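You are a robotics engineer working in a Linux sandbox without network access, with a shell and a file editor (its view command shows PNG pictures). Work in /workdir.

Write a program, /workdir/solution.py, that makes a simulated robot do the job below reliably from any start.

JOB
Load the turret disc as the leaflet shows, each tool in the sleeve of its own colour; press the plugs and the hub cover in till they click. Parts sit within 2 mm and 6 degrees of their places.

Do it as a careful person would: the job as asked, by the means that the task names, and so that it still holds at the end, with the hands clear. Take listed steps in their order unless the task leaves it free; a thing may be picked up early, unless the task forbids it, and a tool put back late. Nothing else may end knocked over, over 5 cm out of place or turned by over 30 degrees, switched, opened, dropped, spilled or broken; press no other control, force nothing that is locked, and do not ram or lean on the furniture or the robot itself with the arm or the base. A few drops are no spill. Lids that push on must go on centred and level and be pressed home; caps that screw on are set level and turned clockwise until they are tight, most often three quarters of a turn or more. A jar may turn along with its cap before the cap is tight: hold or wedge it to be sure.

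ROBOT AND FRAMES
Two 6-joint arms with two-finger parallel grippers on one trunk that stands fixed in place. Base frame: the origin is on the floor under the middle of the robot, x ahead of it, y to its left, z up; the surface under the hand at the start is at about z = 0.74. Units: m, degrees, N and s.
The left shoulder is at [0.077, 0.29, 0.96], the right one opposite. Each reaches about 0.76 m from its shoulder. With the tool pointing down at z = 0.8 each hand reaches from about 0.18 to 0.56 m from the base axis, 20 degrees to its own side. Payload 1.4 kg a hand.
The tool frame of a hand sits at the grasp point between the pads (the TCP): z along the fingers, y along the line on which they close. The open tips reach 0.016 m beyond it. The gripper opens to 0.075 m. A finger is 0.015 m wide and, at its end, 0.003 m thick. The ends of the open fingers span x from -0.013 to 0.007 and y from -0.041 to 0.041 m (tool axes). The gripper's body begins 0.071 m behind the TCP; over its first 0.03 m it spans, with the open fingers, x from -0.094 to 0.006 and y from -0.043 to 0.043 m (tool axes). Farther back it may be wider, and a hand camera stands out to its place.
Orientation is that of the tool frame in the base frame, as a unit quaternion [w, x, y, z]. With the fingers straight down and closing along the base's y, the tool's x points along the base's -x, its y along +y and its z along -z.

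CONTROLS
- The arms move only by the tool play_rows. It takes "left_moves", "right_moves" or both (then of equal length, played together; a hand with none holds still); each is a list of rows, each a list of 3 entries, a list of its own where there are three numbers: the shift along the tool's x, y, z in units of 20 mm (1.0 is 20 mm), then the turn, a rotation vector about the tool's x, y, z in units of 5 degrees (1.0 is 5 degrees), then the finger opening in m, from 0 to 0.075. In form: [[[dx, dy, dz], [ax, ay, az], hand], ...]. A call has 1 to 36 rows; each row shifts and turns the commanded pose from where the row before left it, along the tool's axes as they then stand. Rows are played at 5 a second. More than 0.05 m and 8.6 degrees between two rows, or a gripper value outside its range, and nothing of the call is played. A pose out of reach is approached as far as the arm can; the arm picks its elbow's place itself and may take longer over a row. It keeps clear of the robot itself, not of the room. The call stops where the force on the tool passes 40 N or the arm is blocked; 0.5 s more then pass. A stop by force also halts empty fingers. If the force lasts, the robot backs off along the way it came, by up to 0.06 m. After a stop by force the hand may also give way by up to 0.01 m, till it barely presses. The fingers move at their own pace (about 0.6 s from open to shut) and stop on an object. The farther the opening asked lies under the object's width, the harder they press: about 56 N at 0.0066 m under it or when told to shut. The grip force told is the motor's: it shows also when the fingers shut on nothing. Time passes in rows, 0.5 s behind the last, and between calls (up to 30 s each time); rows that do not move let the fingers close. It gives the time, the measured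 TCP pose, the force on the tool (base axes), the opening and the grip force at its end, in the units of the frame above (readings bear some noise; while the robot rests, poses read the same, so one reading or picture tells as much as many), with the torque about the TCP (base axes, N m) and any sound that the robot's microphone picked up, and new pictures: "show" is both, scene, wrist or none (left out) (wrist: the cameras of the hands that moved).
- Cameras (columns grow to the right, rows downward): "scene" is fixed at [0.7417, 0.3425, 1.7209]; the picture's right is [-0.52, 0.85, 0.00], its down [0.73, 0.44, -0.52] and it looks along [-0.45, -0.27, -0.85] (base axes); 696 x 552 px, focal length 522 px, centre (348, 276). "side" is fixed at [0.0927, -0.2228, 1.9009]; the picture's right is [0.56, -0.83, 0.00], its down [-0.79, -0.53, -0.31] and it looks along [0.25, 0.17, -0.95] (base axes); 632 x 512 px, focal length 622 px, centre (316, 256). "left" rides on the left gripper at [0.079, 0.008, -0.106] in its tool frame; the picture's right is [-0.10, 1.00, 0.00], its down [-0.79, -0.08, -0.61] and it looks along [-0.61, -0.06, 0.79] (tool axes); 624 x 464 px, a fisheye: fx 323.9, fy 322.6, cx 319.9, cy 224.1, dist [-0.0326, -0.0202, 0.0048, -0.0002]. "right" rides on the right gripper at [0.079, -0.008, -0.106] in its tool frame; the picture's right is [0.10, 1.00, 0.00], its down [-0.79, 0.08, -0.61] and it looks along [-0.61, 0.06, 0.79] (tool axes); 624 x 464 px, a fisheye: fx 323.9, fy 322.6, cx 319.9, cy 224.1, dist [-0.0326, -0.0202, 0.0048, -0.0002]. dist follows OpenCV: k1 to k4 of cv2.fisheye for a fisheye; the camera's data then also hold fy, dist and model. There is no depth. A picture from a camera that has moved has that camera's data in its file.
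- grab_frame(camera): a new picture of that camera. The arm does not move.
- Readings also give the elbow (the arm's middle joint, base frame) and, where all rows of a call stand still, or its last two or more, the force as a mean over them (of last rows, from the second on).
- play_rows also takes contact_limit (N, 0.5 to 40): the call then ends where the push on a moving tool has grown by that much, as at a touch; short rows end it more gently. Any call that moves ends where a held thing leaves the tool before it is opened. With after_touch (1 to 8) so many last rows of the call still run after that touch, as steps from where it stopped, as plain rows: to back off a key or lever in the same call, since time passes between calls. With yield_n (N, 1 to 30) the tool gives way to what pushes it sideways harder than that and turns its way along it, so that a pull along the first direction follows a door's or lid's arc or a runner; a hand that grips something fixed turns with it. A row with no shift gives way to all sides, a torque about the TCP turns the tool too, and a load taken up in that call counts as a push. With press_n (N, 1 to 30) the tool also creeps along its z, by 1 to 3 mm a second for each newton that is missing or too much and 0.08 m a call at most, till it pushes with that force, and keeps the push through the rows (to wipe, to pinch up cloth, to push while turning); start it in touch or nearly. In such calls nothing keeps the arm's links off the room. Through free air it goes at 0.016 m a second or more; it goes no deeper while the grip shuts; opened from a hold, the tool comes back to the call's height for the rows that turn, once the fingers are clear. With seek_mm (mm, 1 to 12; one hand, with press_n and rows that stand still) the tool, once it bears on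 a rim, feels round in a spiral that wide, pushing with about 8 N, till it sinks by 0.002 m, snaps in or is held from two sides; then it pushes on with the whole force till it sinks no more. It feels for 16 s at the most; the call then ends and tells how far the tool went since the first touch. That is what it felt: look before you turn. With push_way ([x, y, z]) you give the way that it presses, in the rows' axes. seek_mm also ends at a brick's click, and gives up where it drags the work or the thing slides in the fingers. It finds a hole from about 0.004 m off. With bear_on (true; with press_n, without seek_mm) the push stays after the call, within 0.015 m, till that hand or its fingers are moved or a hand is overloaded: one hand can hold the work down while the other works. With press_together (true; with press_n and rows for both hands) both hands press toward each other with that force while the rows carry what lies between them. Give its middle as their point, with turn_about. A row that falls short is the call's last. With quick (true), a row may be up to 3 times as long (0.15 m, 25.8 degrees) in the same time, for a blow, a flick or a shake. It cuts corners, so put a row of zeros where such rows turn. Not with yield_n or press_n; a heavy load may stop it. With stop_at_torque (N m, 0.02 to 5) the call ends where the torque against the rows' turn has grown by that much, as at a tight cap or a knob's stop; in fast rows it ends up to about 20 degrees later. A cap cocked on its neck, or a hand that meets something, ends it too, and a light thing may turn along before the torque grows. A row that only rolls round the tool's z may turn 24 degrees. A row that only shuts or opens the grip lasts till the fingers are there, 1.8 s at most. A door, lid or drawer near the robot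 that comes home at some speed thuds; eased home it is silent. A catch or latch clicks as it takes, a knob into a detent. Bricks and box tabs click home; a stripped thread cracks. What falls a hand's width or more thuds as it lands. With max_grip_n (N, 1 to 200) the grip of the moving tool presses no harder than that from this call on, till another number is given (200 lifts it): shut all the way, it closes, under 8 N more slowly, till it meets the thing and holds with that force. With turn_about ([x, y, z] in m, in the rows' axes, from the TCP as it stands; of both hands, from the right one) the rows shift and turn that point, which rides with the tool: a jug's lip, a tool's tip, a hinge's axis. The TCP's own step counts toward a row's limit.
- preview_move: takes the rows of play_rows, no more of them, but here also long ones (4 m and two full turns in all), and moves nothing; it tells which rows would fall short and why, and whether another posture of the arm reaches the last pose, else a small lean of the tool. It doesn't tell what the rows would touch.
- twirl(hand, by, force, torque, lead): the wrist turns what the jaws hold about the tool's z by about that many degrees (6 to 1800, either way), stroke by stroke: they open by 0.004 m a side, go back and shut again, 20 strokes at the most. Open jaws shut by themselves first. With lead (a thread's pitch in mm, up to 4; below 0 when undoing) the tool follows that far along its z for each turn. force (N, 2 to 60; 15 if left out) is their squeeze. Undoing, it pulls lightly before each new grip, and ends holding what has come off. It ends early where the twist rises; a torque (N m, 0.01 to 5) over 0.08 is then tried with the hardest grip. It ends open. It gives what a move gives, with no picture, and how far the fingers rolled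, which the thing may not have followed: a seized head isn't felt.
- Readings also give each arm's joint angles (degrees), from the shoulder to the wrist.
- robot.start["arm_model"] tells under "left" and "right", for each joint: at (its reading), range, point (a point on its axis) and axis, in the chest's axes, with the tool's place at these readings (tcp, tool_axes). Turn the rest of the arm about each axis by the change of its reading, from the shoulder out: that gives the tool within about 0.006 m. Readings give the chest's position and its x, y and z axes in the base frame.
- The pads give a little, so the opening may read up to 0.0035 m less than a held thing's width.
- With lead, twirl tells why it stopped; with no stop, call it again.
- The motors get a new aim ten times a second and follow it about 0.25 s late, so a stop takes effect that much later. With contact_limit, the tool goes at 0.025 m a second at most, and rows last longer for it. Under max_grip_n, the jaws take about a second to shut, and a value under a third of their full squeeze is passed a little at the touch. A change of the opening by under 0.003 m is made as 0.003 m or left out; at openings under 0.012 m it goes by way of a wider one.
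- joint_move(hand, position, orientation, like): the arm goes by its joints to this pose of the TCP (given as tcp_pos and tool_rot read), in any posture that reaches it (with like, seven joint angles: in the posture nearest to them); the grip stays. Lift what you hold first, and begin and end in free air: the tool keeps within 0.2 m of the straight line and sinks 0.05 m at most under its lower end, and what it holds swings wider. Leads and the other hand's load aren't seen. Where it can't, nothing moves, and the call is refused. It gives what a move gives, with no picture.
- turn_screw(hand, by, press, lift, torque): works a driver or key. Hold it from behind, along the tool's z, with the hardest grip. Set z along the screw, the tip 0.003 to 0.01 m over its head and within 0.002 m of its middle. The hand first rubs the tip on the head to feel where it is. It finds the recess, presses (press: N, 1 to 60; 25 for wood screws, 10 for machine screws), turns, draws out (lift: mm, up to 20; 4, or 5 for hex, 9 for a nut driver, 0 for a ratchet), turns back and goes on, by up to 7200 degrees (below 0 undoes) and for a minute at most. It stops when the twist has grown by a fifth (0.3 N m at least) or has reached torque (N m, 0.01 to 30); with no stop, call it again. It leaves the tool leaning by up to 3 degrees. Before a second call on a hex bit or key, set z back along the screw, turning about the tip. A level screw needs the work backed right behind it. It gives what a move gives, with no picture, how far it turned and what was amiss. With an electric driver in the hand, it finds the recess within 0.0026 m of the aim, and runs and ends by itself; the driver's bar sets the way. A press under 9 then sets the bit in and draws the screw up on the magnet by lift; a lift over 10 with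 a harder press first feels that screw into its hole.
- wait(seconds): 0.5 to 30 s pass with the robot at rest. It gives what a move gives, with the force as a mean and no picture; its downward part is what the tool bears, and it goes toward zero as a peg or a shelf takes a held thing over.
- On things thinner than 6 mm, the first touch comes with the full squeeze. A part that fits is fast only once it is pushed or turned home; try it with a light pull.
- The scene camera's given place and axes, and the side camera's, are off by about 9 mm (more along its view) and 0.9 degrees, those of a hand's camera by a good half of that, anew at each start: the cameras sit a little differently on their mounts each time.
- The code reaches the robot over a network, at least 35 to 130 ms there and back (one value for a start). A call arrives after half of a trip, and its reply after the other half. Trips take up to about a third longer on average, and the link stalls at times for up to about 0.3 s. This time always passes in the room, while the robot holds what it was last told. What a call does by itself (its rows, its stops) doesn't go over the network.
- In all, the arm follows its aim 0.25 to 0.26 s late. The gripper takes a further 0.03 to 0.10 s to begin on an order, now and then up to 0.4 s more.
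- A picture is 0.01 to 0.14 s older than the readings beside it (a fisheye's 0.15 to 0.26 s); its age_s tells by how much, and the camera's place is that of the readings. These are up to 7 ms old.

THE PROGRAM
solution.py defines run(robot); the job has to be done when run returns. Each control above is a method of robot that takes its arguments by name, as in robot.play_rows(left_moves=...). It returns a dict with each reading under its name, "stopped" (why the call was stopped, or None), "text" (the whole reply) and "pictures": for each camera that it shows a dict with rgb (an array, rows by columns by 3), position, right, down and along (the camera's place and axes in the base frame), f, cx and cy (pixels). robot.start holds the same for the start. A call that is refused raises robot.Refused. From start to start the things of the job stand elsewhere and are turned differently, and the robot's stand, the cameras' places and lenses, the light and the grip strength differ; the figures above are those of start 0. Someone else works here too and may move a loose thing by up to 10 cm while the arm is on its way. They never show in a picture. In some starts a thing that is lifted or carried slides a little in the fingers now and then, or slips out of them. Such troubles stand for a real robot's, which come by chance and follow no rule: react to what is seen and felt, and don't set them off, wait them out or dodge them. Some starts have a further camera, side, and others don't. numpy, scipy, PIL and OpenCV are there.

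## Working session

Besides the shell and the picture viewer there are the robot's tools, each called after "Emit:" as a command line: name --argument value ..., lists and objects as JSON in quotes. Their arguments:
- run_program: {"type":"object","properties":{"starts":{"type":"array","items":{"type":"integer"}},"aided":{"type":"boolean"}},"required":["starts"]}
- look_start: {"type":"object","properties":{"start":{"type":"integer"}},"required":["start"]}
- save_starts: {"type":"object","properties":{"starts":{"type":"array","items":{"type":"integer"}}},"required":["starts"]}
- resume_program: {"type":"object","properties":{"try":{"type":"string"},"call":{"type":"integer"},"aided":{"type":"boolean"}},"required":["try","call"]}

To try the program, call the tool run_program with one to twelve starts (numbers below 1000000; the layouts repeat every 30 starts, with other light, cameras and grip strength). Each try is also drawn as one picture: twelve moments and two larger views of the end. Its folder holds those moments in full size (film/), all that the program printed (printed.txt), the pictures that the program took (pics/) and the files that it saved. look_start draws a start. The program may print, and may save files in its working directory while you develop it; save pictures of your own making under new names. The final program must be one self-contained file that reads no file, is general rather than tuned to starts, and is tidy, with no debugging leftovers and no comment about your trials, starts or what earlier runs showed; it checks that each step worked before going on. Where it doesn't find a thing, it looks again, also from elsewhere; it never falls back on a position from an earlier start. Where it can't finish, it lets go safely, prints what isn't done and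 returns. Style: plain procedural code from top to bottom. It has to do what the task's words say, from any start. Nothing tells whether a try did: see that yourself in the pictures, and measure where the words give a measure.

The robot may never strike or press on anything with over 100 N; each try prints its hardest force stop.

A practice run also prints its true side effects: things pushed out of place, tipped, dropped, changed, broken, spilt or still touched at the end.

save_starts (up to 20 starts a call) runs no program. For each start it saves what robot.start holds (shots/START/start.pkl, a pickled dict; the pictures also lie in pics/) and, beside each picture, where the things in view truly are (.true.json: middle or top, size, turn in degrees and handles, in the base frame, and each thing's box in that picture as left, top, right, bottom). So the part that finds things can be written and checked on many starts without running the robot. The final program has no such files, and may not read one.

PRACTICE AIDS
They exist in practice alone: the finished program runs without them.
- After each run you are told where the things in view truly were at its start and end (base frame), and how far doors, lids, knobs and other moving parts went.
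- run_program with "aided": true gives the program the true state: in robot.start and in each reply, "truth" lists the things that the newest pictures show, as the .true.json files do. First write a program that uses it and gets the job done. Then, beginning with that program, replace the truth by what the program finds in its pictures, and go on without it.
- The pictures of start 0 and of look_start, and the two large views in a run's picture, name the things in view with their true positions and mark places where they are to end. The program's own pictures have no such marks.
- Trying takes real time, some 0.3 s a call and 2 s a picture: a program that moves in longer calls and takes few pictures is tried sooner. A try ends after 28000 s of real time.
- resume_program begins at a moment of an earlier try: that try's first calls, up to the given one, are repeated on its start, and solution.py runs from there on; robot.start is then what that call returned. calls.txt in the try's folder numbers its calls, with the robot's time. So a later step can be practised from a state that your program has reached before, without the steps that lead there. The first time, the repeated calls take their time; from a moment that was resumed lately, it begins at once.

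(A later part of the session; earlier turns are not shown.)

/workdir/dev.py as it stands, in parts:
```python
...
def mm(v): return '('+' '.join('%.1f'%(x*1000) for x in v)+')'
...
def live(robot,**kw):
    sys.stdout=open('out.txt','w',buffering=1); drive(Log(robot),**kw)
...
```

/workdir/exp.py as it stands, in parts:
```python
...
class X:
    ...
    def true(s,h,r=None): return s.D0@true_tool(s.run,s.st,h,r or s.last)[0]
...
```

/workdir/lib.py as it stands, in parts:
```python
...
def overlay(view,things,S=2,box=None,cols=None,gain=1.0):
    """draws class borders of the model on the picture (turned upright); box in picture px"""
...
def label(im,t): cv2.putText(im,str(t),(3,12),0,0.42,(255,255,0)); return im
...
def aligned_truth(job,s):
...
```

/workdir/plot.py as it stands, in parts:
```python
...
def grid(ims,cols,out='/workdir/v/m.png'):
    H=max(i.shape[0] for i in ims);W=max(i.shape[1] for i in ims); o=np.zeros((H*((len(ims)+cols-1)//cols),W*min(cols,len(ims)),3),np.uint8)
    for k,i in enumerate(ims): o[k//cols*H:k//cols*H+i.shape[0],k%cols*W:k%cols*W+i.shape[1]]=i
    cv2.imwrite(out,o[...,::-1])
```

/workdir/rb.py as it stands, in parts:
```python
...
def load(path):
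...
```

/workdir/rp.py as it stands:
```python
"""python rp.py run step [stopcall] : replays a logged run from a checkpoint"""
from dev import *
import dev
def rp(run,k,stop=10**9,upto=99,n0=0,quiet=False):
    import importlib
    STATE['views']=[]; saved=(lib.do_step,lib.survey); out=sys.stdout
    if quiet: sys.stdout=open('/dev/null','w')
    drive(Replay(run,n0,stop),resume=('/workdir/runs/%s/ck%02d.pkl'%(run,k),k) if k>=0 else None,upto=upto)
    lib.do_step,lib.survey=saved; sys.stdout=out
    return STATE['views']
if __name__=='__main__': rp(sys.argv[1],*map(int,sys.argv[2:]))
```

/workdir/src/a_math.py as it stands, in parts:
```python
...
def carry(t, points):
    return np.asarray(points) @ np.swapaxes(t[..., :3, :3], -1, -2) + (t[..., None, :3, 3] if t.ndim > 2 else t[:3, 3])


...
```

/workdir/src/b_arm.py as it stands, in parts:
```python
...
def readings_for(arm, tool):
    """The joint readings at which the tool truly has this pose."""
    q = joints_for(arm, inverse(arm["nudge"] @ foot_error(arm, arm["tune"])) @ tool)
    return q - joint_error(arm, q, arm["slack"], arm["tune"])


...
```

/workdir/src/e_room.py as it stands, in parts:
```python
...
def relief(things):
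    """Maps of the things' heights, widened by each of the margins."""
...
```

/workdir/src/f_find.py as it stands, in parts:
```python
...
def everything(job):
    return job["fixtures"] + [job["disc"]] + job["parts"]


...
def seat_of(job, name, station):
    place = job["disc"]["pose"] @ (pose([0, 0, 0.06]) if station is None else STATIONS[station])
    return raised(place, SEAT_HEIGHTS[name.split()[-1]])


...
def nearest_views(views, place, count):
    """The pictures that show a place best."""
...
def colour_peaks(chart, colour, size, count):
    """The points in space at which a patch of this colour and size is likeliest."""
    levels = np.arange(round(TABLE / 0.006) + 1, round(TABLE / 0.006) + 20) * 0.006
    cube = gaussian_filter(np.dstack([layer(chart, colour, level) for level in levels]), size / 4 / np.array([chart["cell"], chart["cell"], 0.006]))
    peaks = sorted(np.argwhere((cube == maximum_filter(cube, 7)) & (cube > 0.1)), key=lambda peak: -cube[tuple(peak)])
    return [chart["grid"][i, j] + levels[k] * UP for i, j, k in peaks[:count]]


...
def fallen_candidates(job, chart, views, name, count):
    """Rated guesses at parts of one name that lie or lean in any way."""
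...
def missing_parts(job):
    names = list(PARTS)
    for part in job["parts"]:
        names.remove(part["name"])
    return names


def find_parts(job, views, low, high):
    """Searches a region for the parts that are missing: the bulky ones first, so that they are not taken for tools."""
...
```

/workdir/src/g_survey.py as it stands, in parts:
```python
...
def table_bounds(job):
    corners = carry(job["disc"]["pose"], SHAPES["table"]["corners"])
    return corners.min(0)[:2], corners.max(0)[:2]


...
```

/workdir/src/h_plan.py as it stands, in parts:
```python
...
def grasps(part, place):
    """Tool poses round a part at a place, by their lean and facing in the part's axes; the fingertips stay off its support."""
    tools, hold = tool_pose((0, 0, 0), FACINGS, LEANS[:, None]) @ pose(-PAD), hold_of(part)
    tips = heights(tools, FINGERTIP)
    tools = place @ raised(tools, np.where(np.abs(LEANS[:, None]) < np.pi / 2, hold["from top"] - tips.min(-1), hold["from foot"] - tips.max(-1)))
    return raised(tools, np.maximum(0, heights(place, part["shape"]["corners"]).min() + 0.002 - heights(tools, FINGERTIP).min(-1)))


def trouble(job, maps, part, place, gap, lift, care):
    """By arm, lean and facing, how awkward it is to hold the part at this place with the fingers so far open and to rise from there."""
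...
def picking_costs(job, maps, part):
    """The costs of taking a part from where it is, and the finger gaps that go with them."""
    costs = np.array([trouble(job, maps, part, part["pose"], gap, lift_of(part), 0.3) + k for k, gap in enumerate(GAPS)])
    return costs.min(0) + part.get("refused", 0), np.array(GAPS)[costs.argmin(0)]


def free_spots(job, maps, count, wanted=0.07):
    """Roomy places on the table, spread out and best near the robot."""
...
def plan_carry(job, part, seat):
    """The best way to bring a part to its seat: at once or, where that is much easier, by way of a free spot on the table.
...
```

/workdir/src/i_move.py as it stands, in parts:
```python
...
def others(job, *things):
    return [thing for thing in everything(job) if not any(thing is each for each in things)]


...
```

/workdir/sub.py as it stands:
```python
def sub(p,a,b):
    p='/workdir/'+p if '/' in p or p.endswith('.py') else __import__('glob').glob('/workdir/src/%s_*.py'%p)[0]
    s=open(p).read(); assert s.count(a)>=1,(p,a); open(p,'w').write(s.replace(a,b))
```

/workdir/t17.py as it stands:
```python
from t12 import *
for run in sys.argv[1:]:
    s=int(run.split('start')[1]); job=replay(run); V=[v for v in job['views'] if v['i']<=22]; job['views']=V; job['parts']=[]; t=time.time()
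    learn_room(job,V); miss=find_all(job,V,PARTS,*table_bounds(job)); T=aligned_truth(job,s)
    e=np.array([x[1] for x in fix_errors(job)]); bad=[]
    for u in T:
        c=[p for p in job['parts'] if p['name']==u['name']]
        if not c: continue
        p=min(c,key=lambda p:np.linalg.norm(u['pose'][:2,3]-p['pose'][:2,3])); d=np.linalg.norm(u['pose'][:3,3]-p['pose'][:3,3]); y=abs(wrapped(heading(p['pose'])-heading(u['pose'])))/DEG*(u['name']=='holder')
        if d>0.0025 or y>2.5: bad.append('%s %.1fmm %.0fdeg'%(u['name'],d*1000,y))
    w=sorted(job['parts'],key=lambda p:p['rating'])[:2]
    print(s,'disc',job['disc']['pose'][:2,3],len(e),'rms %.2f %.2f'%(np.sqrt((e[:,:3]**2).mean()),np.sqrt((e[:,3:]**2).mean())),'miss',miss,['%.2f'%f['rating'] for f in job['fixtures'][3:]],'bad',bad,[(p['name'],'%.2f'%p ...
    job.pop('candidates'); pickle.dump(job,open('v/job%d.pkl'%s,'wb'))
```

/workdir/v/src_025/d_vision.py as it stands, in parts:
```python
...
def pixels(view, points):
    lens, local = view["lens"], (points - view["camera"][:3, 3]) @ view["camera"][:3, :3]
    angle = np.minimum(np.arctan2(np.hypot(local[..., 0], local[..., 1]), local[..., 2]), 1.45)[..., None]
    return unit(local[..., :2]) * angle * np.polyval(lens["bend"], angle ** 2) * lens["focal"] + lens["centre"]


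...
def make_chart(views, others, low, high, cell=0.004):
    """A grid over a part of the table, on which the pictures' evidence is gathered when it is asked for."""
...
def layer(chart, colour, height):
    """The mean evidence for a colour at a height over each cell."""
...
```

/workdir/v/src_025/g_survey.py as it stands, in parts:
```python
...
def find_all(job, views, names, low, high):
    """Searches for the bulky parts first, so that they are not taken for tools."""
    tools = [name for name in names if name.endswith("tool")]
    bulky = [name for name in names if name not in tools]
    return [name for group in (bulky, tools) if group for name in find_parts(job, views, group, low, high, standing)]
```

```bash
cd /workdir; cat rb.py; cat t12.py; ls runs; ls runs/025_start0 | head -50; cat solution.py
```

```text
import numpy as np, os, sys, time, pickle
from scipy.spatial.transform import Rotation as Rot
np.set_printoptions(precision=4,suppress=True,linewidth=200)
def R_of(q): return Rot.from_quat([q[1],q[2],q[3],q[0]]).as_matrix()
DOWN=np.diag([-1.,1.,-1.])
def Rz(d): return Rot.from_euler('z',d,degrees=True).as_matrix()
def Ry(d): return Rot.from_euler('y',d,degrees=True).as_matrix()
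def Rx(d): return Rot.from_euler('x',d,degrees=True).as_matrix()
def rows_to(p0,R0,p1,R1,w,step=0.03,ang=7):
    rv=Rot.from_matrix(R0.T@R1).as_rotvec()
    n=int(max(1,np.ceil(np.linalg.norm(p1-p0)/step),np.ceil(np.degrees(np.linalg.norm(rv))/ang)))
    rows=[];R=R0
    for i in range(n):
        rows.append([list(R.T@(p1-p0)/n/0.02),list(np.degrees(rv)/n/5),w]); R=R@Rot.from_rotvec(rv/n).as_matrix()
    return rows
STD=('time','chest','left_','right_','left joints','right joints')
def extra(r): return ' | '.join(l for l in r['text'].split('\n') if not l.startswith(STD))
class Log:
    def __init__(s,robot):
        s.r=robot; s.start=robot.start; s.Refused=robot.Refused; s.f=open('log.pkl','wb'); s.n=0; s.dump('start',{},robot.start)
    def dump(s,name,kw,r):
        import cv2
        q=dict(r); q['pictures']={c:{**{k:v for k,v in p.items() if k!='rgb'},'png':cv2.imencode('.png',p['rgb'])[1]} for c,p in r.get('pictures',{}).items()}
        pickle.dump((name,kw,q),s.f); s.f.flush()
    def __getattr__(s,name):
        def f(**kw):
            r=getattr(s.r,name)(**kw); s.n+=1; s.dump(name,kw,r); return r
        return f
def load(path):
    import cv2
    out=[]
    with open(path+'/log.pkl','rb') as f:
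        while True:
            try: n,kw,r=pickle.load(f)
            except EOFError: break
            for p in r['pictures'].values(): p['rgb']=cv2.imdecode(p.pop('png'),cv2.IMREAD_COLOR)
            out.append((n,kw,r))
    return out
class Arms:
    def __init__(s,robot):
        s.r=robot; st=robot.start
        s.cmd={h:(np.array(st[h+'_tcp_pos']),R_of(st[h+'_tool_rot'])) for h in('left','right')}
        s.w={h:min(0.075,st[h+'_width']) for h in s.cmd}
    def go(s,h,p,R=None,w=None,show='none',still=2,step=0.03,quiet=False,**kw):
        p=np.array(p,float); R=s.cmd[h][1] if R is None else R; w=s.w[h] if w is None else w
        rows=rows_to(*s.cmd[h],p,R,w,step)
        r=s.r.play_rows(**{h+'_moves':rows+[[[0,0,0],[0,0,0],w]]*still},show=show,**kw)
        s.cmd[h]=(p,R); s.w[h]=w
        if not quiet: s.say(h,r)
        return r
    def say(s,h,r):
        p,R=s.cmd[h]
        print(s.r.n,h,p,'err',np.round((np.array(r[h+'_tcp_pos'])-p)*1000,1),np.round(np.degrees(Rot.from_matrix(R_of(r[h+'_tool_rot'])@R.T).as_rotvec()),2),r[h+'_force'],r[h+'_width'],r[h+'_gripper_force'],r['stopped'],r['time'],extra(r))
from lib import *
def check(job,s):
    T=aligned_truth(job,s); out=[]
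    for p in job['parts']:
        c=[t for t in T if t['name']==p['name']]; e=''
        if c:
            t=min(c,key=lambda t:np.linalg.norm(t['pose'][:2,3]-p['pose'][:2,3])); d=(p['pose'][:3,3]-t['pose'][:3,3])*1000
            e='err %s'%np.round(d,1)+(' yaw %.1f'%(wrapped(heading(p['pose'])-heading(t['pose']))/DEG) if p['name']=='holder' else '')
        alt=[x['rating'] for x in job['candidates'] if x['name']==p['name'] and not any(overlaps(x,q) and q['name']==p['name'] for q in job['parts'])]
        alt2=[x['rating'] for x in job['candidates'] if overlaps(x,p) and x is not p]
        print('  %-14s %s r %.2f (c %.2f s %.2f a %.1f) alt %.2f/%.2f %s'%(p['name'],p['pose'][:2,3],p['rating'],p['colours'],p['share'],p['seen'],max(alt+[0]),max(alt2+[0]),e))
if __name__=='__main__':
  for s in map(int,sys.argv[1:]):
    job=calibrated('015_start%d'%s); V=job['views']; job['parts']=[]; t=time.time()
    find_fixtures(job,V); t1=time.time(); c=carry(job['disc']['pose'],SHAPES['table']['corners'])
    miss=find_parts(job,V,PARTS[:14],c.min(0)[:2],c.max(0)[:2],standing)+find_parts(job,V,PARTS[14:],c.min(0)[:2],c.max(0)[:2],standing)
    print(s,'missing',miss,[(f['name'],'%.2f'%f['rating']) for f in job['fixtures'][3:]],'%.1f %.1f s'%(t1-t,time.time()-t1)); check(job,s)
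    pickle.dump(job,open('v/job%d.pkl'%s,'wb'))
003_start4
004_start0
005_start0
006_start0
006_start1
007_start1
007_start3
008_start0
009_start0
010_start0
011_start0
012_start0
013_start0
014_start0
015_start0
015_start14
015_start17
015_start2
015_start7
015_start8
016_start0
017_start0
018_start0
019_start0
020_start0
020_start1
020_start2
020_start3
020_start4
020_start5
020_start6
020_start7
020_start8
020_start9
021_start0
022_start0
022_start1
023_start0
024_start2
024_start8
025_start0
025_start1
025_start2
025_start3
025_start4
025_start8
026_start4
calls.txt
ck00.pkl
ck01.pkl
ck02.pkl
ck03.pkl
ck04.pkl
ck05.pkl
ck06.pkl
ck07.pkl
ck08.pkl
ck09.pkl
ck10.pkl
ck11.pkl
ck12.pkl
ck13.pkl
ck14.pkl
ck15.pkl
ck16.pkl
ck17.pkl
ck18.pkl
film
film.png
log.pkl
out.txt
pics
printed.txt
solution.py
import sys; sys.path.insert(0,'/workdir')
from dev import *
def run(robot):
    r=robot.start; h='left'
    def say(t,r): print(t,r[h+'_tcp_pos'],r[h+'_tool_rot'],r[h+'_joint angles'],r[h+'_force'],r[h+'_width'],r['time'],r['stopped'],extra(r)[:200])
    say('start',r)
    for i in range(2):
        try:
            r=robot.joint_move(hand=h,position=r[h+'_tcp_pos'],orientation=r[h+'_tool_rot'],like=r[h+'_joint angles']); say('jm',r)
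        except robot.Refused as e: print('refused',e)
    r=robot.play_rows(left_moves=[[[0,0,0],[0,0,0],0.031]]); say('open',r)
    T=told_tool(r,h); d=T[:3,:3].T@np.array([0,0,0.01])/0.02
    r=robot.play_rows(left_moves=[[d.tolist(),[0,0,0],0.031]]*4,show='wrist'); say('up40',r)
    for i in range(2):
        r=robot.joint_move(hand=h,position=r[h+'_tcp_pos'],orientation=r[h+'_tool_rot'],like=r[h+'_joint angles']); say('jm',r)
    r=robot.play_rows(left_moves=[[[0,0,0],[0,0,0],0.031]]); say('still',r)
```

```bash
cd /workdir; cat t28.py t31.py; ls v | head -80; du -sh runs; df -h /workdir | tail -1
```

```text
from rp import *
def calls(run,n0=0):
    f=open('/workdir/runs/%s/log.pkl'%run,'rb'); n=n0-1
    while True:
        try: x=pickle.load(f)
        except EOFError: return
        n+=1; yield (n,*x)
if __name__=='__main__':
  for n,nm,kw,r in calls('024_start8'):
    if 37<=n<=44: print(n,r['right_force'],r['right_tcp_pos'],[(t['name'],t['centre'],t['foot_top_z']) for t in r.get('truth',{}).get('things',[]) if 'cover' in t['name']] if isinstance(r.get('truth'),dict) else [(t['name'],t['centre'],t['foot_top_z']) for t in r.get('truth') or [] if 'cover' in t['name']], len(r.get('truth') or []))
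    if n>44: break
  V=rp('024_start8',3,168,quiet=True)
  grid([overlay(v,[t for t in v['things'] if t['name'] in ('plug','platform')]+v['hand'],1,None,gain=1.5) for v in V[-2:]],2)
from t28 import *
import re,os
def lags(run,lo,hi,hand):
   cmd={}
   for n,nm,kw,r in calls(run):
    if nm=='start': cmd={h:told_tool(r,h) for h in HANDS}
    if nm!='play_rows': continue
    for h in HANDS:
      rows=kw.get(h+'_moves')
      if not rows: continue
      for m in rows: cmd[h]=cmd[h]@from_six(np.r_[np.array(m[0])*0.02,np.array(m[1])*5*DEG])
      if r['stopped']: cmd[h]=told_tool(r,h)
      T=told_tool(r,h)
      if lo<=n<=hi and h==hand: print(n,len(rows),'w%.0f'%(rows[-1][2]*1000),mm(cmd[h][:3,3]-T[:3,3]),deg(to_six(cmd[h]@inverse(T))[3:]),r[h+'_force'],r['time'],extra(r)[:100])
    if n>hi: break
if __name__=='__main__':
  lags('025_start4',280,304,'left'); print(); lags('025_start4',550,558,'right'); print(); lags('024_start8',154,162,'right')
G.pkl
a.png
a.txt
d26.pkl
job0.pkl
job1.pkl
job14.pkl
job17.pkl
job2.pkl
job3.pkl
job4.pkl
job5.pkl
job6.pkl
job7.pkl
job8.pkl
job9.pkl
l.png
m.png
m1.png
m2.png
m3.png
m4.png
sol_test.py
src_025
3.6G	runs
/dev/vda        252G  5.7G   76G   7% /
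```

```bash
cd /workdir; export OMP_NUM_THREADS=1 OPENBLAS_NUM_THREADS=1
cat > stub.py <<'E'
import sys; sys.path.insert(0,'/workdir')
import dev
def run(robot): dev.live(robot)
E
cp stub.py solution.py
python - <<'E'
from sub import sub
sub('t17.py',"job['parts']=[]; t=time.time()","job['parts']=[]; job['step']=None; t=time.time()")
sub('t17.py',"miss=find_all(job,V,PARTS,*table_bounds(job));","find_parts(job,V,*table_bounds(job)); miss=missing_parts(job);")
sub('t17.py',"from t12 import *","from dev import *")
E
(python t17.py 020_start7 020_start0 020_start1 020_start2 020_start3 020_start4 > v/a.txt 2>&1 &) ; python t17.py 020_start5 020_start6 020_start8 020_start9 015_start14 015_start17 2>&1 | tail -30; sleep 20; cat v/a.txt
```

```text
5 disc [ 0.43 -0.1 ] 16 rms 0.74 0.17 miss [] ['1.52', '1.50', '1.26'] bad ['white tool 2.6mm 0deg'] [('holder', '1.01'), ('red tool', '1.04')] 26s
6 disc [0.373 0.119] 14 rms 0.51 0.15 miss [] ['1.50', '1.35', '1.15'] bad ['holder 3.2mm 1deg', 'holder 2.7mm 1deg'] [('red tool', '1.04'), ('holder', '1.06')] 25s
8 disc [0.384 0.043] 13 rms 0.52 0.13 miss [] ['1.52', '1.37', '0.98'] bad [] [('red tool', '0.97'), ('green tool', '1.07')] 24s
9 disc [0.41  0.003] 14 rms 0.57 0.13 miss [] ['1.53', '1.51', '1.16'] bad [] [('white tool', '0.85'), ('green sleeve', '1.05')] 25s
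14 disc [0.374 0.043] 14 rms 0.51 0.10 miss [] ['1.48', '1.24', '1.24'] bad [] [('red tool', '0.97'), ('green tool', '1.08')] 26s
17 disc [ 0.422 -0.204] 15 rms 0.67 0.22 miss [] ['1.52', '1.50', '1.24'] bad [] [('holder', '0.91'), ('green sleeve', '0.95')] 25s
7 disc [ 0.429 -0.098] 13 rms 0.64 0.15 miss ['blue sleeve'] ['1.48', '1.33', '1.18'] bad [] [('red tool', '0.91'), ('green tool', '1.08')] 30s
0 disc [ 0.384 -0.053] 14 rms 0.44 0.13 miss [] ['1.47', '1.49', '1.24'] bad [] [('red tool', '0.95'), ('green tool', '1.13')] 23s
1 disc [0.426 0.053] 15 rms 0.58 0.13 miss [] ['1.52', '1.53', '1.17'] bad [] [('red tool', '1.00'), ('green tool', '1.13')] 24s
2 disc [ 0.415 -0.054] 15 rms 0.50 0.17 miss [] ['1.55', '1.34', '1.20'] bad [] [('red tool', '0.99'), ('holder', '1.16')] 26s
3 disc [ 0.478 -0.031] 14 rms 0.67 0.15 miss [] ['1.45', '1.45', '1.19'] bad [] [('white tool', '1.00'), ('green sleeve', '1.07')] 26s
4 disc [ 0.466 -0.046] 10 rms 0.67 0.10 miss [] ['1.44', '1.44', '1.16'] bad [] [('holder', '1.02'), ('holder', '1.06')] 25s
```

```bash
cd /workdir; export OMP_NUM_THREADS=1 OPENBLAS_NUM_THREADS=1
cat > t33.py <<'E'
from dev import *
job=pickle.load(open('v/job7.pkl','rb')); V=job['views']
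T=[t for t in aligned_truth(job,7) if t['name']=='blue sleeve'][0]; print(T['pose'][:3,3],T['tilt'])
print([t for t in json.load(open('/workdir/shots/7/pics/000_scene.true.json'))['things'] if 'blue' in t['name']])
t=time.time(); chart=make_chart(V,everything(job),*table_bounds(job)); print(time.time()-t)
print(colour_peaks(chart,COLOURS.index('blue'),0.032,3)); print(time.time()-t)
C=list(fallen_candidates(job,chart,V,'blue sleeve',1)); print(time.time()-t)
for c in C: print(mm(carry(c['pose'],c['shape']['middle'])),c['pose'][:3,2],'%.2f %.2f %.2f'%(c['rating'],c['colours'],c['share']))
b=max(C,key=lambda c:c['rating']); p=T['pose'][:3,3]
near=nearest_views(V,p,6)
ims=[]
for v in near:
    u=pixels(v,p).astype(int); ims.append(overlay(v,[b],4,(u[0]-45,u[1]-45,u[0]+45,u[1]+45),gain=1.4))
grid(ims,3)
E
python t33.py
```

```text
[ 0.403 -0.58   0.73 ] 82
[{'name': 'blue reducing sleeve', 'centre': [0.402, -0.582, 0.755], 'size': [0.032, 0.032, 0.036], 'yaw': -174.0, 'tilt': 82, 'foot_top_z': [0.73, 0.78], 'box': [244, 146, 261, 165]}]
0.44974327087402344
[]
4.466348648071289
4.555787086486816Traceback (most recent call last):
  File "/workdir/t33.py", line 9, in <module>
    b=max(C,key=lambda c:c['rating']); p=T['pose'][:3,3]
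ValueError: max() iterable argument is empty
```

```bash
cd /workdir; export OMP_NUM_THREADS=1 OPENBLAS_NUM_THREADS=1
cat > t33.py <<'E'
from dev import *
job=pickle.load(open('v/job7.pkl','rb')); V=job['views']
T=[t for t in aligned_truth(job,7) if t['name']=='blue sleeve'][0]; p=T['pose'][:3,3]*[1,1,0]+[0,0,.755]
chart=make_chart(V,everything(job),*table_bounds(job))
i,j=np.round((p[:2]-chart['grid'][0,0,:2])/0.004).astype(int)
for h in (0.744,0.756,0.768): print(layer(chart,COLOURS.index('blue'),h)[i-7:i+8,j-7:j+8].round(1))
near=nearest_views(V,p,6); print(len(near))
ims=[]
for v in near:
    u=pixels(v,p).astype(int); ims.append(label(overlay(v,[],4,(u[0]-45,u[1]-45,u[0]+45,u[1]+45),gain=1.4),'%.2f'%np.linalg.norm(v['camera'][:3,3]-p)))
grid(ims,3)
E
python t33.py
```

```text
[[-0.9 -0.9 -0.9 -0.9 -0.9 -0.9 -0.9 -0.9 -0.9 -0.9 -0.9 -0.9 -0.9 -0.9 -0.9]
 [-0.9 -0.9 -0.9 -0.9 -0.9 -0.9 -0.9 -0.9 -0.9 -0.9 -0.9 -0.9 -0.9 -0.9 -0.9]
 [-0.9 -0.9 -0.9 -0.9 -0.9 -0.9 -0.9 -0.9 -0.9 -0.9 -0.9 -0.9 -0.9 -0.9 -0.9]
 [-0.7 -0.7 -0.8 -0.9 -0.9 -0.9 -0.9 -0.9 -0.9 -0.9 -0.9 -0.9 -0.9 -0.9 -0.9]
 [-0.4 -0.3 -0.4 -0.4 -0.7 -0.9 -0.9 -0.9 -0.9 -0.9 -0.9 -0.9 -0.9 -0.9 -0.9]
 [-0.1 -0.1 -0.  -0.1 -0.5 -0.9 -0.9 -0.9 -0.9 -0.9 -0.9 -0.9 -0.9 -0.9 -0.9]
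 [-0.  -0.3 -0.  -0.2 -0.5 -0.9 -0.9 -0.9 -0.9 -0.9 -0.9 -0.9 -0.9 -0.9 -0.9]
 [-0.2 -0.2 -0.1 -0.3 -0.6 -0.9 -0.9 -0.9 -0.9 -0.9 -0.9 -0.9 -0.9 -0.9 -0.9]
 [-0.2 -0.2 -0.1 -0.3 -0.7 -0.9 -0.9 -0.9 -0.9 -0.9 -0.9 -0.9 -0.9 -0.9 -0.9]
 [-0.2 -0.2 -0.1 -0.3 -0.6 -0.9 -0.9 -0.9 -0.9 -0.9 -0.9 -0.9 -0.9 -0.9 -0.9]
 [-0.2 -0.1 -0.1 -0.3 -0.6 -0.9 -0.9 -0.9 -0.9 -0.9 -0.9 -0.9 -0.9 -0.9 -0.9]
 [-0.4 -0.3 -0.1 -0.3 -0.6 -0.9 -0.9 -0.9 -0.9 -0.9 -0.9 -0.9 -0.9 -0.8 -0.8]
 [-0.6 -0.5 -0.3 -0.4 -0.8 -0.9 -0.9 -0.9 -0.9 -0.9 -0.9 -0.9 -0.9 -0.8 -0.8]
 [-0.8 -0.7 -0.7 -0.9 -0.9 -0.9 -0.9 -0.9 -0.9 -0.9 -0.9 -0.8 -0.8 -0.8 -0.8]
 [-0.9 -0.8 -0.9 -0.9 -0.9 -0.9 -0.9 -0.9 -0.9 -0.9 -0.8 -0.8 -0.8 -0.8 -0.8]]
[[-0.9 -0.9 -0.9 -0.9 -0.9 -0.9 -0.9 -0.9 -0.9 -0.9 -0.9 -0.9 -0.9 -0.9 -0.9]
 [-0.9 -0.9 -0.9 -0.9 -0.9 -0.9 -0.9 -0.9 -0.9 -0.9 -0.9 -0.9 -0.9 -0.9 -0.9]
 [-0.9 -0.9 -0.9 -0.9 -0.8 -0.9 -0.9 -0.9 -0.9 -0.9 -0.9 -0.9 -0.9 -0.9 -0.9]
 [-0.9 -0.8 -0.5  0.1  0.1 -0.7 -0.9 -0.9 -0.9 -0.9 -0.9 -0.9 -0.9 -0.9 -0.9]
 [-0.8 -0.4  0.1  0.8  0.3 -0.6 -0.9 -0.9 -0.9 -0.9 -0.9 -0.9 -0.9 -0.9 -0.9]
 [-0.7 -0.1  0.3  0.5 -0.1 -0.6 -0.9 -0.9 -0.9 -0.9 -0.9 -0.9 -0.9 -0.9 -0.9]
 [-0.6 -0.   0.2  0.2 -0.2 -0.8 -0.9 -0.9 -0.9 -0.9 -0.9 -0.9 -0.9 -0.9 -0.9]
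 [-0.4 -0.   0.2  0.2 -0.3 -0.8 -0.9 -0.9 -0.9 -0.9 -0.9 -0.9 -0.9 -0.9 -0.9]
 [-0.4  0.1  0.3  0.3 -0.3 -0.7 -0.9 -0.9 -0.9 -0.9 -0.9 -0.9 -0.9 -0.9 -0.9]
 [-0.5  0.   0.4  0.4 -0.2 -0.7 -0.9 -0.9 -0.9 -0.9 -0.9 -0.9 -0.9 -0.9 -0.9]
 [-0.6 -0.3  0.1  0.2 -0.2 -0.8 -0.9 -0.9 -0.9 -0.9 -0.9 -0.9 -0.9 -0.9 -0.9]
 [-0.8 -0.8 -0.6 -0.5 -0.7 -0.9 -0.9 -0.9 -0.9 -0.9 -0.9 -0.9 -0.9 -0.9 -0.9]
 [-0.9 -0.9 -0.9 -0.9 -0.9 -0.9 -0.9 -0.9 -0.9 -0.9 -0.9 -0.9 -0.9 -0.9 -0.9]
 [-0.9 -0.9 -0.9 -0.9 -0.9 -0.9 -0.9 -0.9 -0.9 -0.9 -0.9 -0.9 -0.8 -0.8 -0.8]
 [-0.9 -0.9 -0.9 -0.9 -0.9 -0.9 -0.9 -0.9 -0.9 -0.9 -0.9 -0.9 -0.9 -0.8 -0.8]]
[[-0.9 -0.9 -0.9 -0.9 -0.9 -0.9 -0.9 -0.9 -0.9 -0.9 -0.9 -0.9 -0.9 -0.9 -0.9]
 [-0.9 -0.9 -0.9 -0.9 -0.8 -0.7 -0.8 -0.9 -0.9 -0.9 -0.9 -0.9 -0.9 -0.9 -0.9]
 [-0.9 -0.9 -0.9 -0.9 -0.3 -0.1 -0.4 -0.7 -0.8 -0.9 -0.9 -0.9 -0.9 -0.9 -0.9]
 [-0.9 -0.9 -0.9 -0.6  0.5  0.7 -0.2 -0.7 -0.8 -0.9 -0.9 -0.9 -0.9 -0.9 -0.9]
 [-0.9 -0.9 -0.9 -0.1  0.7  0.6 -0.5 -0.8 -0.9 -0.9 -0.9 -0.9 -0.9 -0.9 -0.9]
 [-0.9 -0.9 -0.8  0.2  0.8  0.3 -0.8 -0.9 -0.9 -0.9 -0.9 -0.9 -0.9 -0.9 -0.9]
 [-0.9 -0.9 -0.7  0.4  0.8  0.3 -0.8 -0.9 -0.9 -0.9 -0.9 -0.9 -0.9 -0.9 -0.9]
 [-0.9 -0.8 -0.6  0.6  0.8  0.3 -0.7 -0.9 -0.9 -0.9 -0.9 -0.9 -0.9 -0.9 -0.9]
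 [-0.9 -0.9 -0.7  0.5  0.7  0.4 -0.8 -0.9 -0.9 -0.9 -0.9 -0.9 -0.9 -0.9 -0.9]
 [-0.9 -0.9 -0.9 -0.2  0.3  0.1 -0.8 -0.9 -0.9 -0.9 -0.9 -0.9 -0.9 -0.9 -0.9]
 [-0.9 -0.9 -0.9 -0.9 -0.7 -0.9 -0.9 -0.9 -0.9 -0.9 -0.9 -0.9 -0.9 -0.9 -0.9]
 [-0.9 -0.9 -0.9 -0.9 -0.9 -0.9 -0.9 -0.9 -0.9 -0.9 -0.9 -0.9 -0.9 -0.9 -0.9]
 [-0.9 -0.9 -0.9 -0.9 -0.9 -0.9 -0.9 -0.9 -0.9 -0.9 -0.9 -0.9 -0.9 -0.9 -0.9]
 [-0.9 -0.9 -0.9 -0.9 -0.9 -0.9 -0.9 -0.9 -0.9 -0.9 -0.9 -0.9 -0.9 -0.9 -0.9]
 [-0.9 -0.9 -0.9 -0.9 -0.9 -0.9 -0.9 -0.9 -0.9 -0.9 -0.9 -0.9 -0.9 -0.9 -0.9]]
6
```

View /workdir/v/m.png

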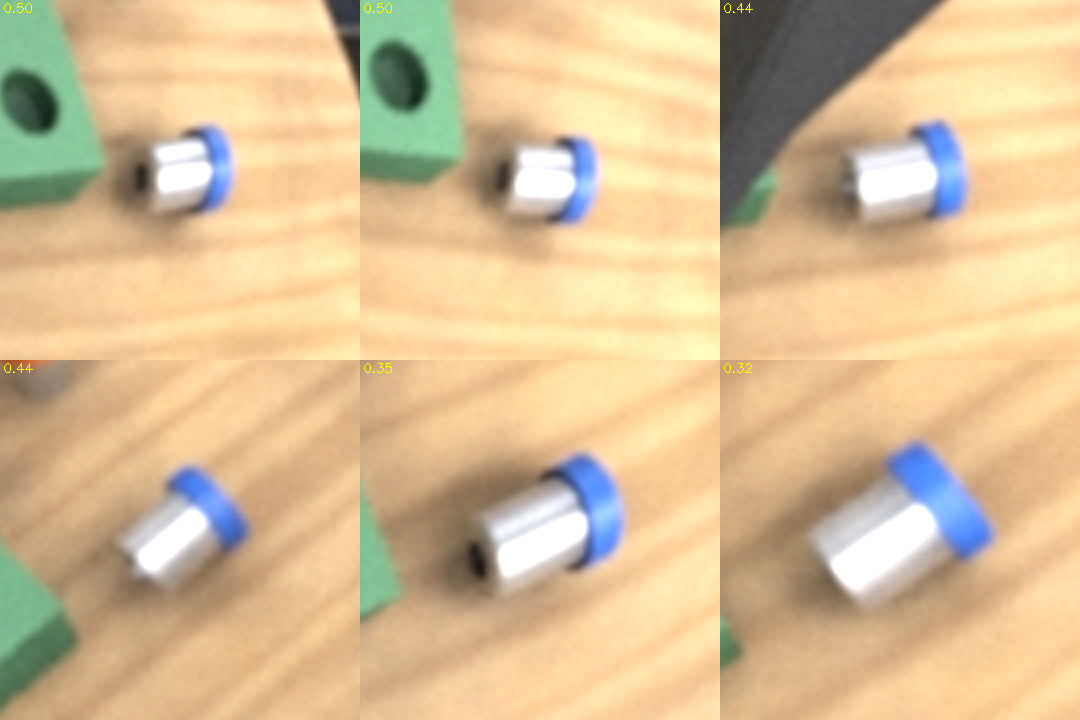

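```bash
cd /workdir; export OMP_NUM_THREADS=1 OPENBLAS_NUM_THREADS=1
python - <<'E'
from sub import sub
sub('f',"""    cube = gaussian_filter(np.dstack([layer(chart, colour, level) for level in levels]), size / 4 / np.array([chart["cell"], chart["cell"], 0.006]))
    peaks = sorted(np.argwhere((cube == maximum_filter(cube, 7)) & (cube > 0.1)), key=lambda peak: -cube[tuple(peak)])""",
"""    cube = np.dstack([np.maximum(layer(chart, colour, level), 0) ** 2 for level in levels])
    cube = gaussian_filter(cube, size / 4 / np.array([chart["cell"], chart["cell"], 0.006]), mode="constant")
    peaks = sorted(np.argwhere((cube == maximum_filter(cube, 9)) & (cube > 0.01)), key=lambda peak: -cube[tuple(peak)])""")
E
cat > t33.py <<'E'
from dev import *
job=pickle.load(open('v/job7.pkl','rb')); V=job['views']
T=[t for t in aligned_truth(job,7) if t['name']=='blue sleeve'][0]; print(T['pose'][:3,3],T['tilt'])
t=time.time(); chart=make_chart(V,everything(job),*table_bounds(job)); print(time.time()-t)
print(colour_peaks(chart,COLOURS.index('blue'),0.032,3)); print(time.time()-t)
C=list(fallen_candidates(job,chart,V,'blue sleeve',1)); print(time.time()-t)
for c in C: print(mm(carry(c['pose'],c['shape']['middle'])),c['pose'][:3,2],'%.2f %.2f %.2f'%(c['rating'],c['colours'],c['share']))
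b=max(C,key=lambda c:c['rating']); p=T['pose'][:3,3]*[1,1,0]+[0,0,.755]
near=nearest_views(V,p,6)
ims=[]
for v in near:
    u=pixels(v,p).astype(int); ims.append(overlay(v,[b],4,(u[0]-45,u[1]-45,u[0]+45,u[1]+45),gain=1.2))
grid(ims,3)
E
python t33.py
```

```text
[ 0.403 -0.58   0.73 ] 82
0.44794416427612305
[array([ 0.4  , -0.593,  0.768])]
4.349807500839233
5.155307054519653
(402.8 -581.2 754.6) [-0.049 -0.99   0.135] 1.19 0.49 0.74
(402.8 -581.2 754.6) [-0.049 -0.99   0.135] 1.19 0.49 0.74
(402.8 -581.2 754.6) [-0.049 -0.989  0.138] 1.20 0.49 0.75
(402.8 -581.2 754.6) [-0.049 -0.99   0.134] 1.19 0.49 0.74
(402.8 -581.2 754.6) [-0.049 -0.99   0.136] 1.19 0.49 0.74
```

View /workdir/v/m.png

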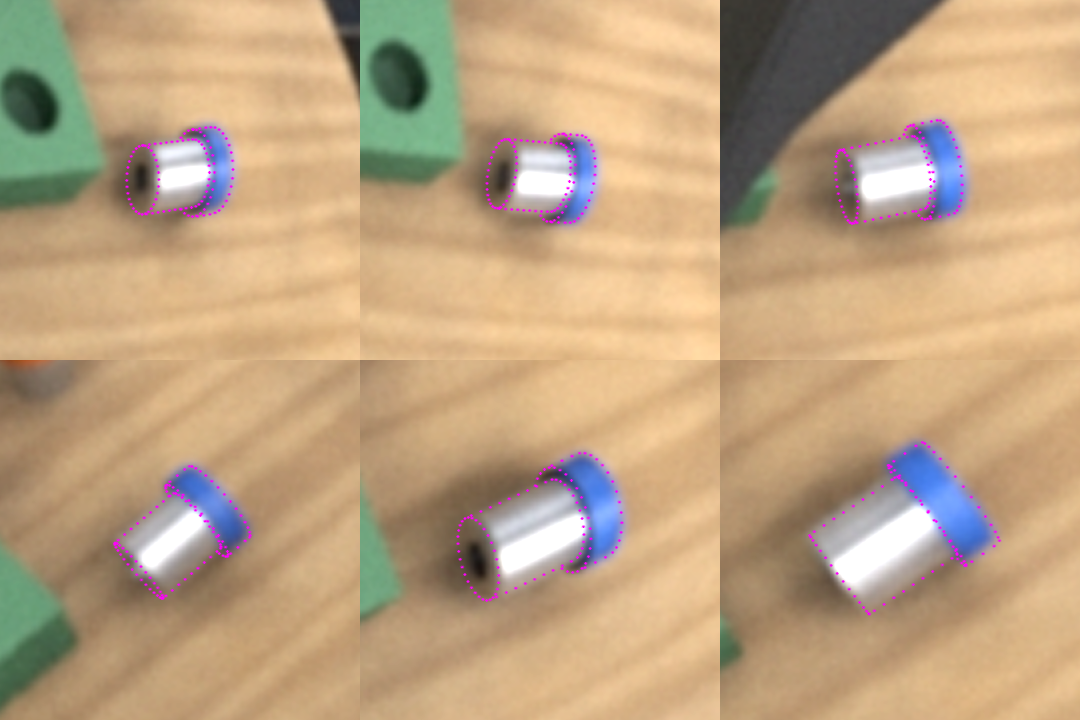

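```bash
cd /workdir; export OMP_NUM_THREADS=1 OPENBLAS_NUM_THREADS=1
python t17.py 020_start7
cat > t18.py <<'E'
from dev import *
import os
def desc(job,p):
    a=p['arm']; T=p['part']['pose']@p['grasp']; q0=readings_for(a,T)/DEG; G=p['goal']@p['grasp']; q1=readings_for(a,G)/DEG
    return '%s c%.1f l%d w%d>%d j56 %d,%d>%d,%d%s'%(a['hand'][0],p['cost'],round(LEANS[p['choice'][1]]/DEG),np.arccos(-T[2,2])/DEG*-np.sign(T[2,0]),np.arccos(-G[2,2])/DEG*-np.sign(G[2,0]),q0[4],q0[5],q1[4],q1[5],' g' if p['gap']<0.006 else '')
def getjob(s):
    job=pickle.load(open('v/job%d.pkl'%s,'rb'))
    for t in everything(job): t['shape']=SHAPES[t['name']]
    return job
def legs(job,c,seat):
    out=[]
    for leg in range(4):
        p=min((plan_carry(job,x,seat) for x in c),key=lambda p:p['cost'])
        if np.isinf(p['cost']): out.append('NO WAY %s'%p['part']['pose'][:2,3]); p['part']['pose']=seat; break
        out.append(desc(job,p)); p['part']['pose']=p['goal']; c=[p['part']]
        if not p['staged']: break
    return p,out
if __name__=='__main__':
  for s in map(int,sys.argv[1:]):
    job=getjob(s); t=time.time(); print('== layout',s,job['disc']['pose'][:2,3])
    for name,k in STEPS:
        seat=seat_of(job,name,k); c=[p for p in job['parts'] if p['name']==name and not p['done']]
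        if not c: continue
        p,out=legs(job,c,seat); p['part']['done']=True
        if len(out)>1 or p['cost']>float(os.environ.get('V',0)): print('  %-14s'%name,k,' | '.join(out))
    print('  %.0f s'%(time.time()-t))
E
(V=8 python t18.py 0 1 2 3 4 5 > v/a.txt 2>&1 &); V=8 python t18.py 7 6 8 9 14 17; sleep 10; cat v/a.txt
```

```text
   -   found blue sleeve (403.7 -563.4 752.1) tilt 82 rating 1.20 share 0.75
7 disc [ 0.429 -0.098] 13 rms 0.64 0.15 miss [] ['1.48', '1.33', '1.18'] bad ['blue sleeve 27.2mm 0deg', 'orange sleeve 2.9mm 0deg'] [('red tool', '0.91'), ('green tool', '1.08')] 30s
== layout 7 [ 0.429 -0.098]
  holder         3 l c3.8 l8 w8>8 j56 -4,-31>0,1 | r c0.6 l8 w7>7 j56 -3,-8>1,27
  blue sleeve    1 NO WAY [ 0.404 -0.563]
  13 s
== layout 6 [0.373 0.119]
  orange tool    6 r c3.3 l8 w7>7 j56 0,-3>0,0 | l c0.2 l8 w7>7 j56 0,0>0,6
  7 s
== layout 8 [0.384 0.043]
  holder         0 l c4.7 l20 w19>19 j56 4,16>-11,-28 | l c0.9 l8 w7>7 j56 5,59>-7,-42
  7 s
== layout 9 [0.41  0.003]
  holder         3 l c4.0 l8 w8>8 j56 -3,-11>5,59 | r c0.7 l14 w14>14 j56 -7,-32>3,13
  8 s
== layout 14 [0.374 0.043]
  6 s
== layout 17 [ 0.422 -0.204]
  holder         1 l c3.5 l8 w8>7 j56 1,7>0,3 | r c0.4 l2 w1>1 j56 0,-5>-2,-48
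  holder         0 l c6.9 l38 w37>38 j56 -19,-27>0,-1 | r c0.4 l2 w1>1 j56 0,-8>0,62
  12 s
```

```bash
cd /workdir; export OMP_NUM_THREADS=1 OPENBLAS_NUM_THREADS=1; cat v/a.txt
cat > t34.py <<'E'
from t18 import *
job=getjob(7); part=[p for p in job['parts'] if p['name']=='blue sleeve'][0]
job['parts']=[part]
maps=relief(others(job,part)); here,g=picking_costs(job,maps,part)
ok=np.argwhere(np.isfinite(here)); print(len(ok))
for a,l,f in ok: print(a,round(LEANS[l]/DEG),round(FACINGS[f]/DEG),'%.1f'%here[a,l,f],end=' | ')
print(); T=grasps(part,part['pose']); print(np.abs(T[20,:,2,1]).round(2))
for s in free_spots(job,maps,14):
    m=trouble(job,maps,part,s,GAPS[0],0.012,0.3); print(s[:2,3],[ (LEANS[np.isfinite(x).any(1)]/DEG).round()[[0,-1]] if np.isfinite(x).any() else None for x in m])
E
python t34.py
```

```text
== layout 0 [ 0.384 -0.053]
  plug           7 r c18.8 l20 w20>20 j56 13,31>0,-6 g
  holder         3 l c4.0 l8 w8>8 j56 1,18>-7,-52 | r c0.6 l8 w7>7 j56 4,18>4,16
  holder         0 l c4.6 l-4 w-3>-3 j56 0,-7>0,-43 | l c0.7 l8 w7>7 j56 3,34>-6,-36
  13 s
== layout 1 [0.426 0.053]
  holder         0 l c6.2 l32 w31>31 j56 -9,-11>-11,-14 | l c0.9 l2 w1>1 j56 0,70>-2,-42
  white sleeve   4 r c8.3 l38 w38>38 j56 28,46>4,9 g
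  8 s
== layout 2 [ 0.415 -0.054]
  9 s
== layout 3 [ 0.478 -0.031]
  holder         3 l c4.5 l8 w8>7 j56 2,37>0,8 | r c1.3 l20 w19>19 j56 0,2>7,25
  orange sleeve  6 r c9.2 l-22 w-21>-21 j56 19,-112>21,-100 g
  15 s
== layout 4 [ 0.466 -0.046]
  holder         4 l c5.8 l8 w7>8 j56 -7,-53>0,8 | r c2.5 l26 w25>25 j56 -2,0>-13,-25
  holder         3 l c3.8 l8 w8>7 j56 0,6>0,8 | r c0.7 l14 w14>14 j56 -1,0>3,22
  holder         0 l c5.4 l26 w25>25 j56 10,25>-11,-18 | l c1.0 l8 w7>7 j56 5,68>-7,-40
  13 s
== layout 5 [ 0.43 -0.1 ]
  holder         3 l c3.7 l8 w8>7 j56 1,13>-1,-3 | r c0.6 l8 w7>7 j56 0,-7>4,27
  12 s
9
1 68 0 1.6 | 1 74 0 0.6 | 1 80 0 0.3 | 1 86 0 0.2 | 1 92 0 0.3 | 1 98 0 0.5 | 1 104 0 0.8 | 1 110 0 1.3 | 1 116 0 2.0 | 
[0.   0.26 0.5  0.7  0.86 0.96 0.99 0.96 0.86 0.7  0.5  0.26 0.   0.26 0.5  0.7  0.86 0.96 0.99 0.96 0.86 0.7  0.5  0.26]
[0.27 0.01] [array([-46.,  56.]), array([-28.,  56.])]
[ 0.27 -0.21] [array([-10.,  56.]), array([-46.,  56.])]
[ 0.31 -0.25] [array([32., 56.]), array([-46.,  56.])]
[0.3  0.05] [array([-46.,  56.]), array([-34.,  56.])]
[0.27 0.09] [array([-46.,  56.]), array([-28.,  56.])]
[ 0.26 -0.16] [array([-10.,  56.]), array([-46.,  56.])]
[ 0.27 -0.29] [array([38., 56.]), array([-46.,  56.])]
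[ 0.33 -0.3 ] [array([44., 56.]), array([-46.,  56.])]
[ 0.25 -0.04] [array([-46.,  56.]), array([-40.,  56.])]
[0.28 0.14] [array([-46.,  56.]), array([-34.,  56.])]
[ 0.29 -0.34] [array([50., 56.]), array([-46.,  56.])]
[0.55 0.05] [array([-46.,  56.]), array([32., 56.])]
[ 0.57 -0.22] [None, array([-46.,  56.])]
[ 0.33 -0.38] [None, array([-46.,  56.])]
```

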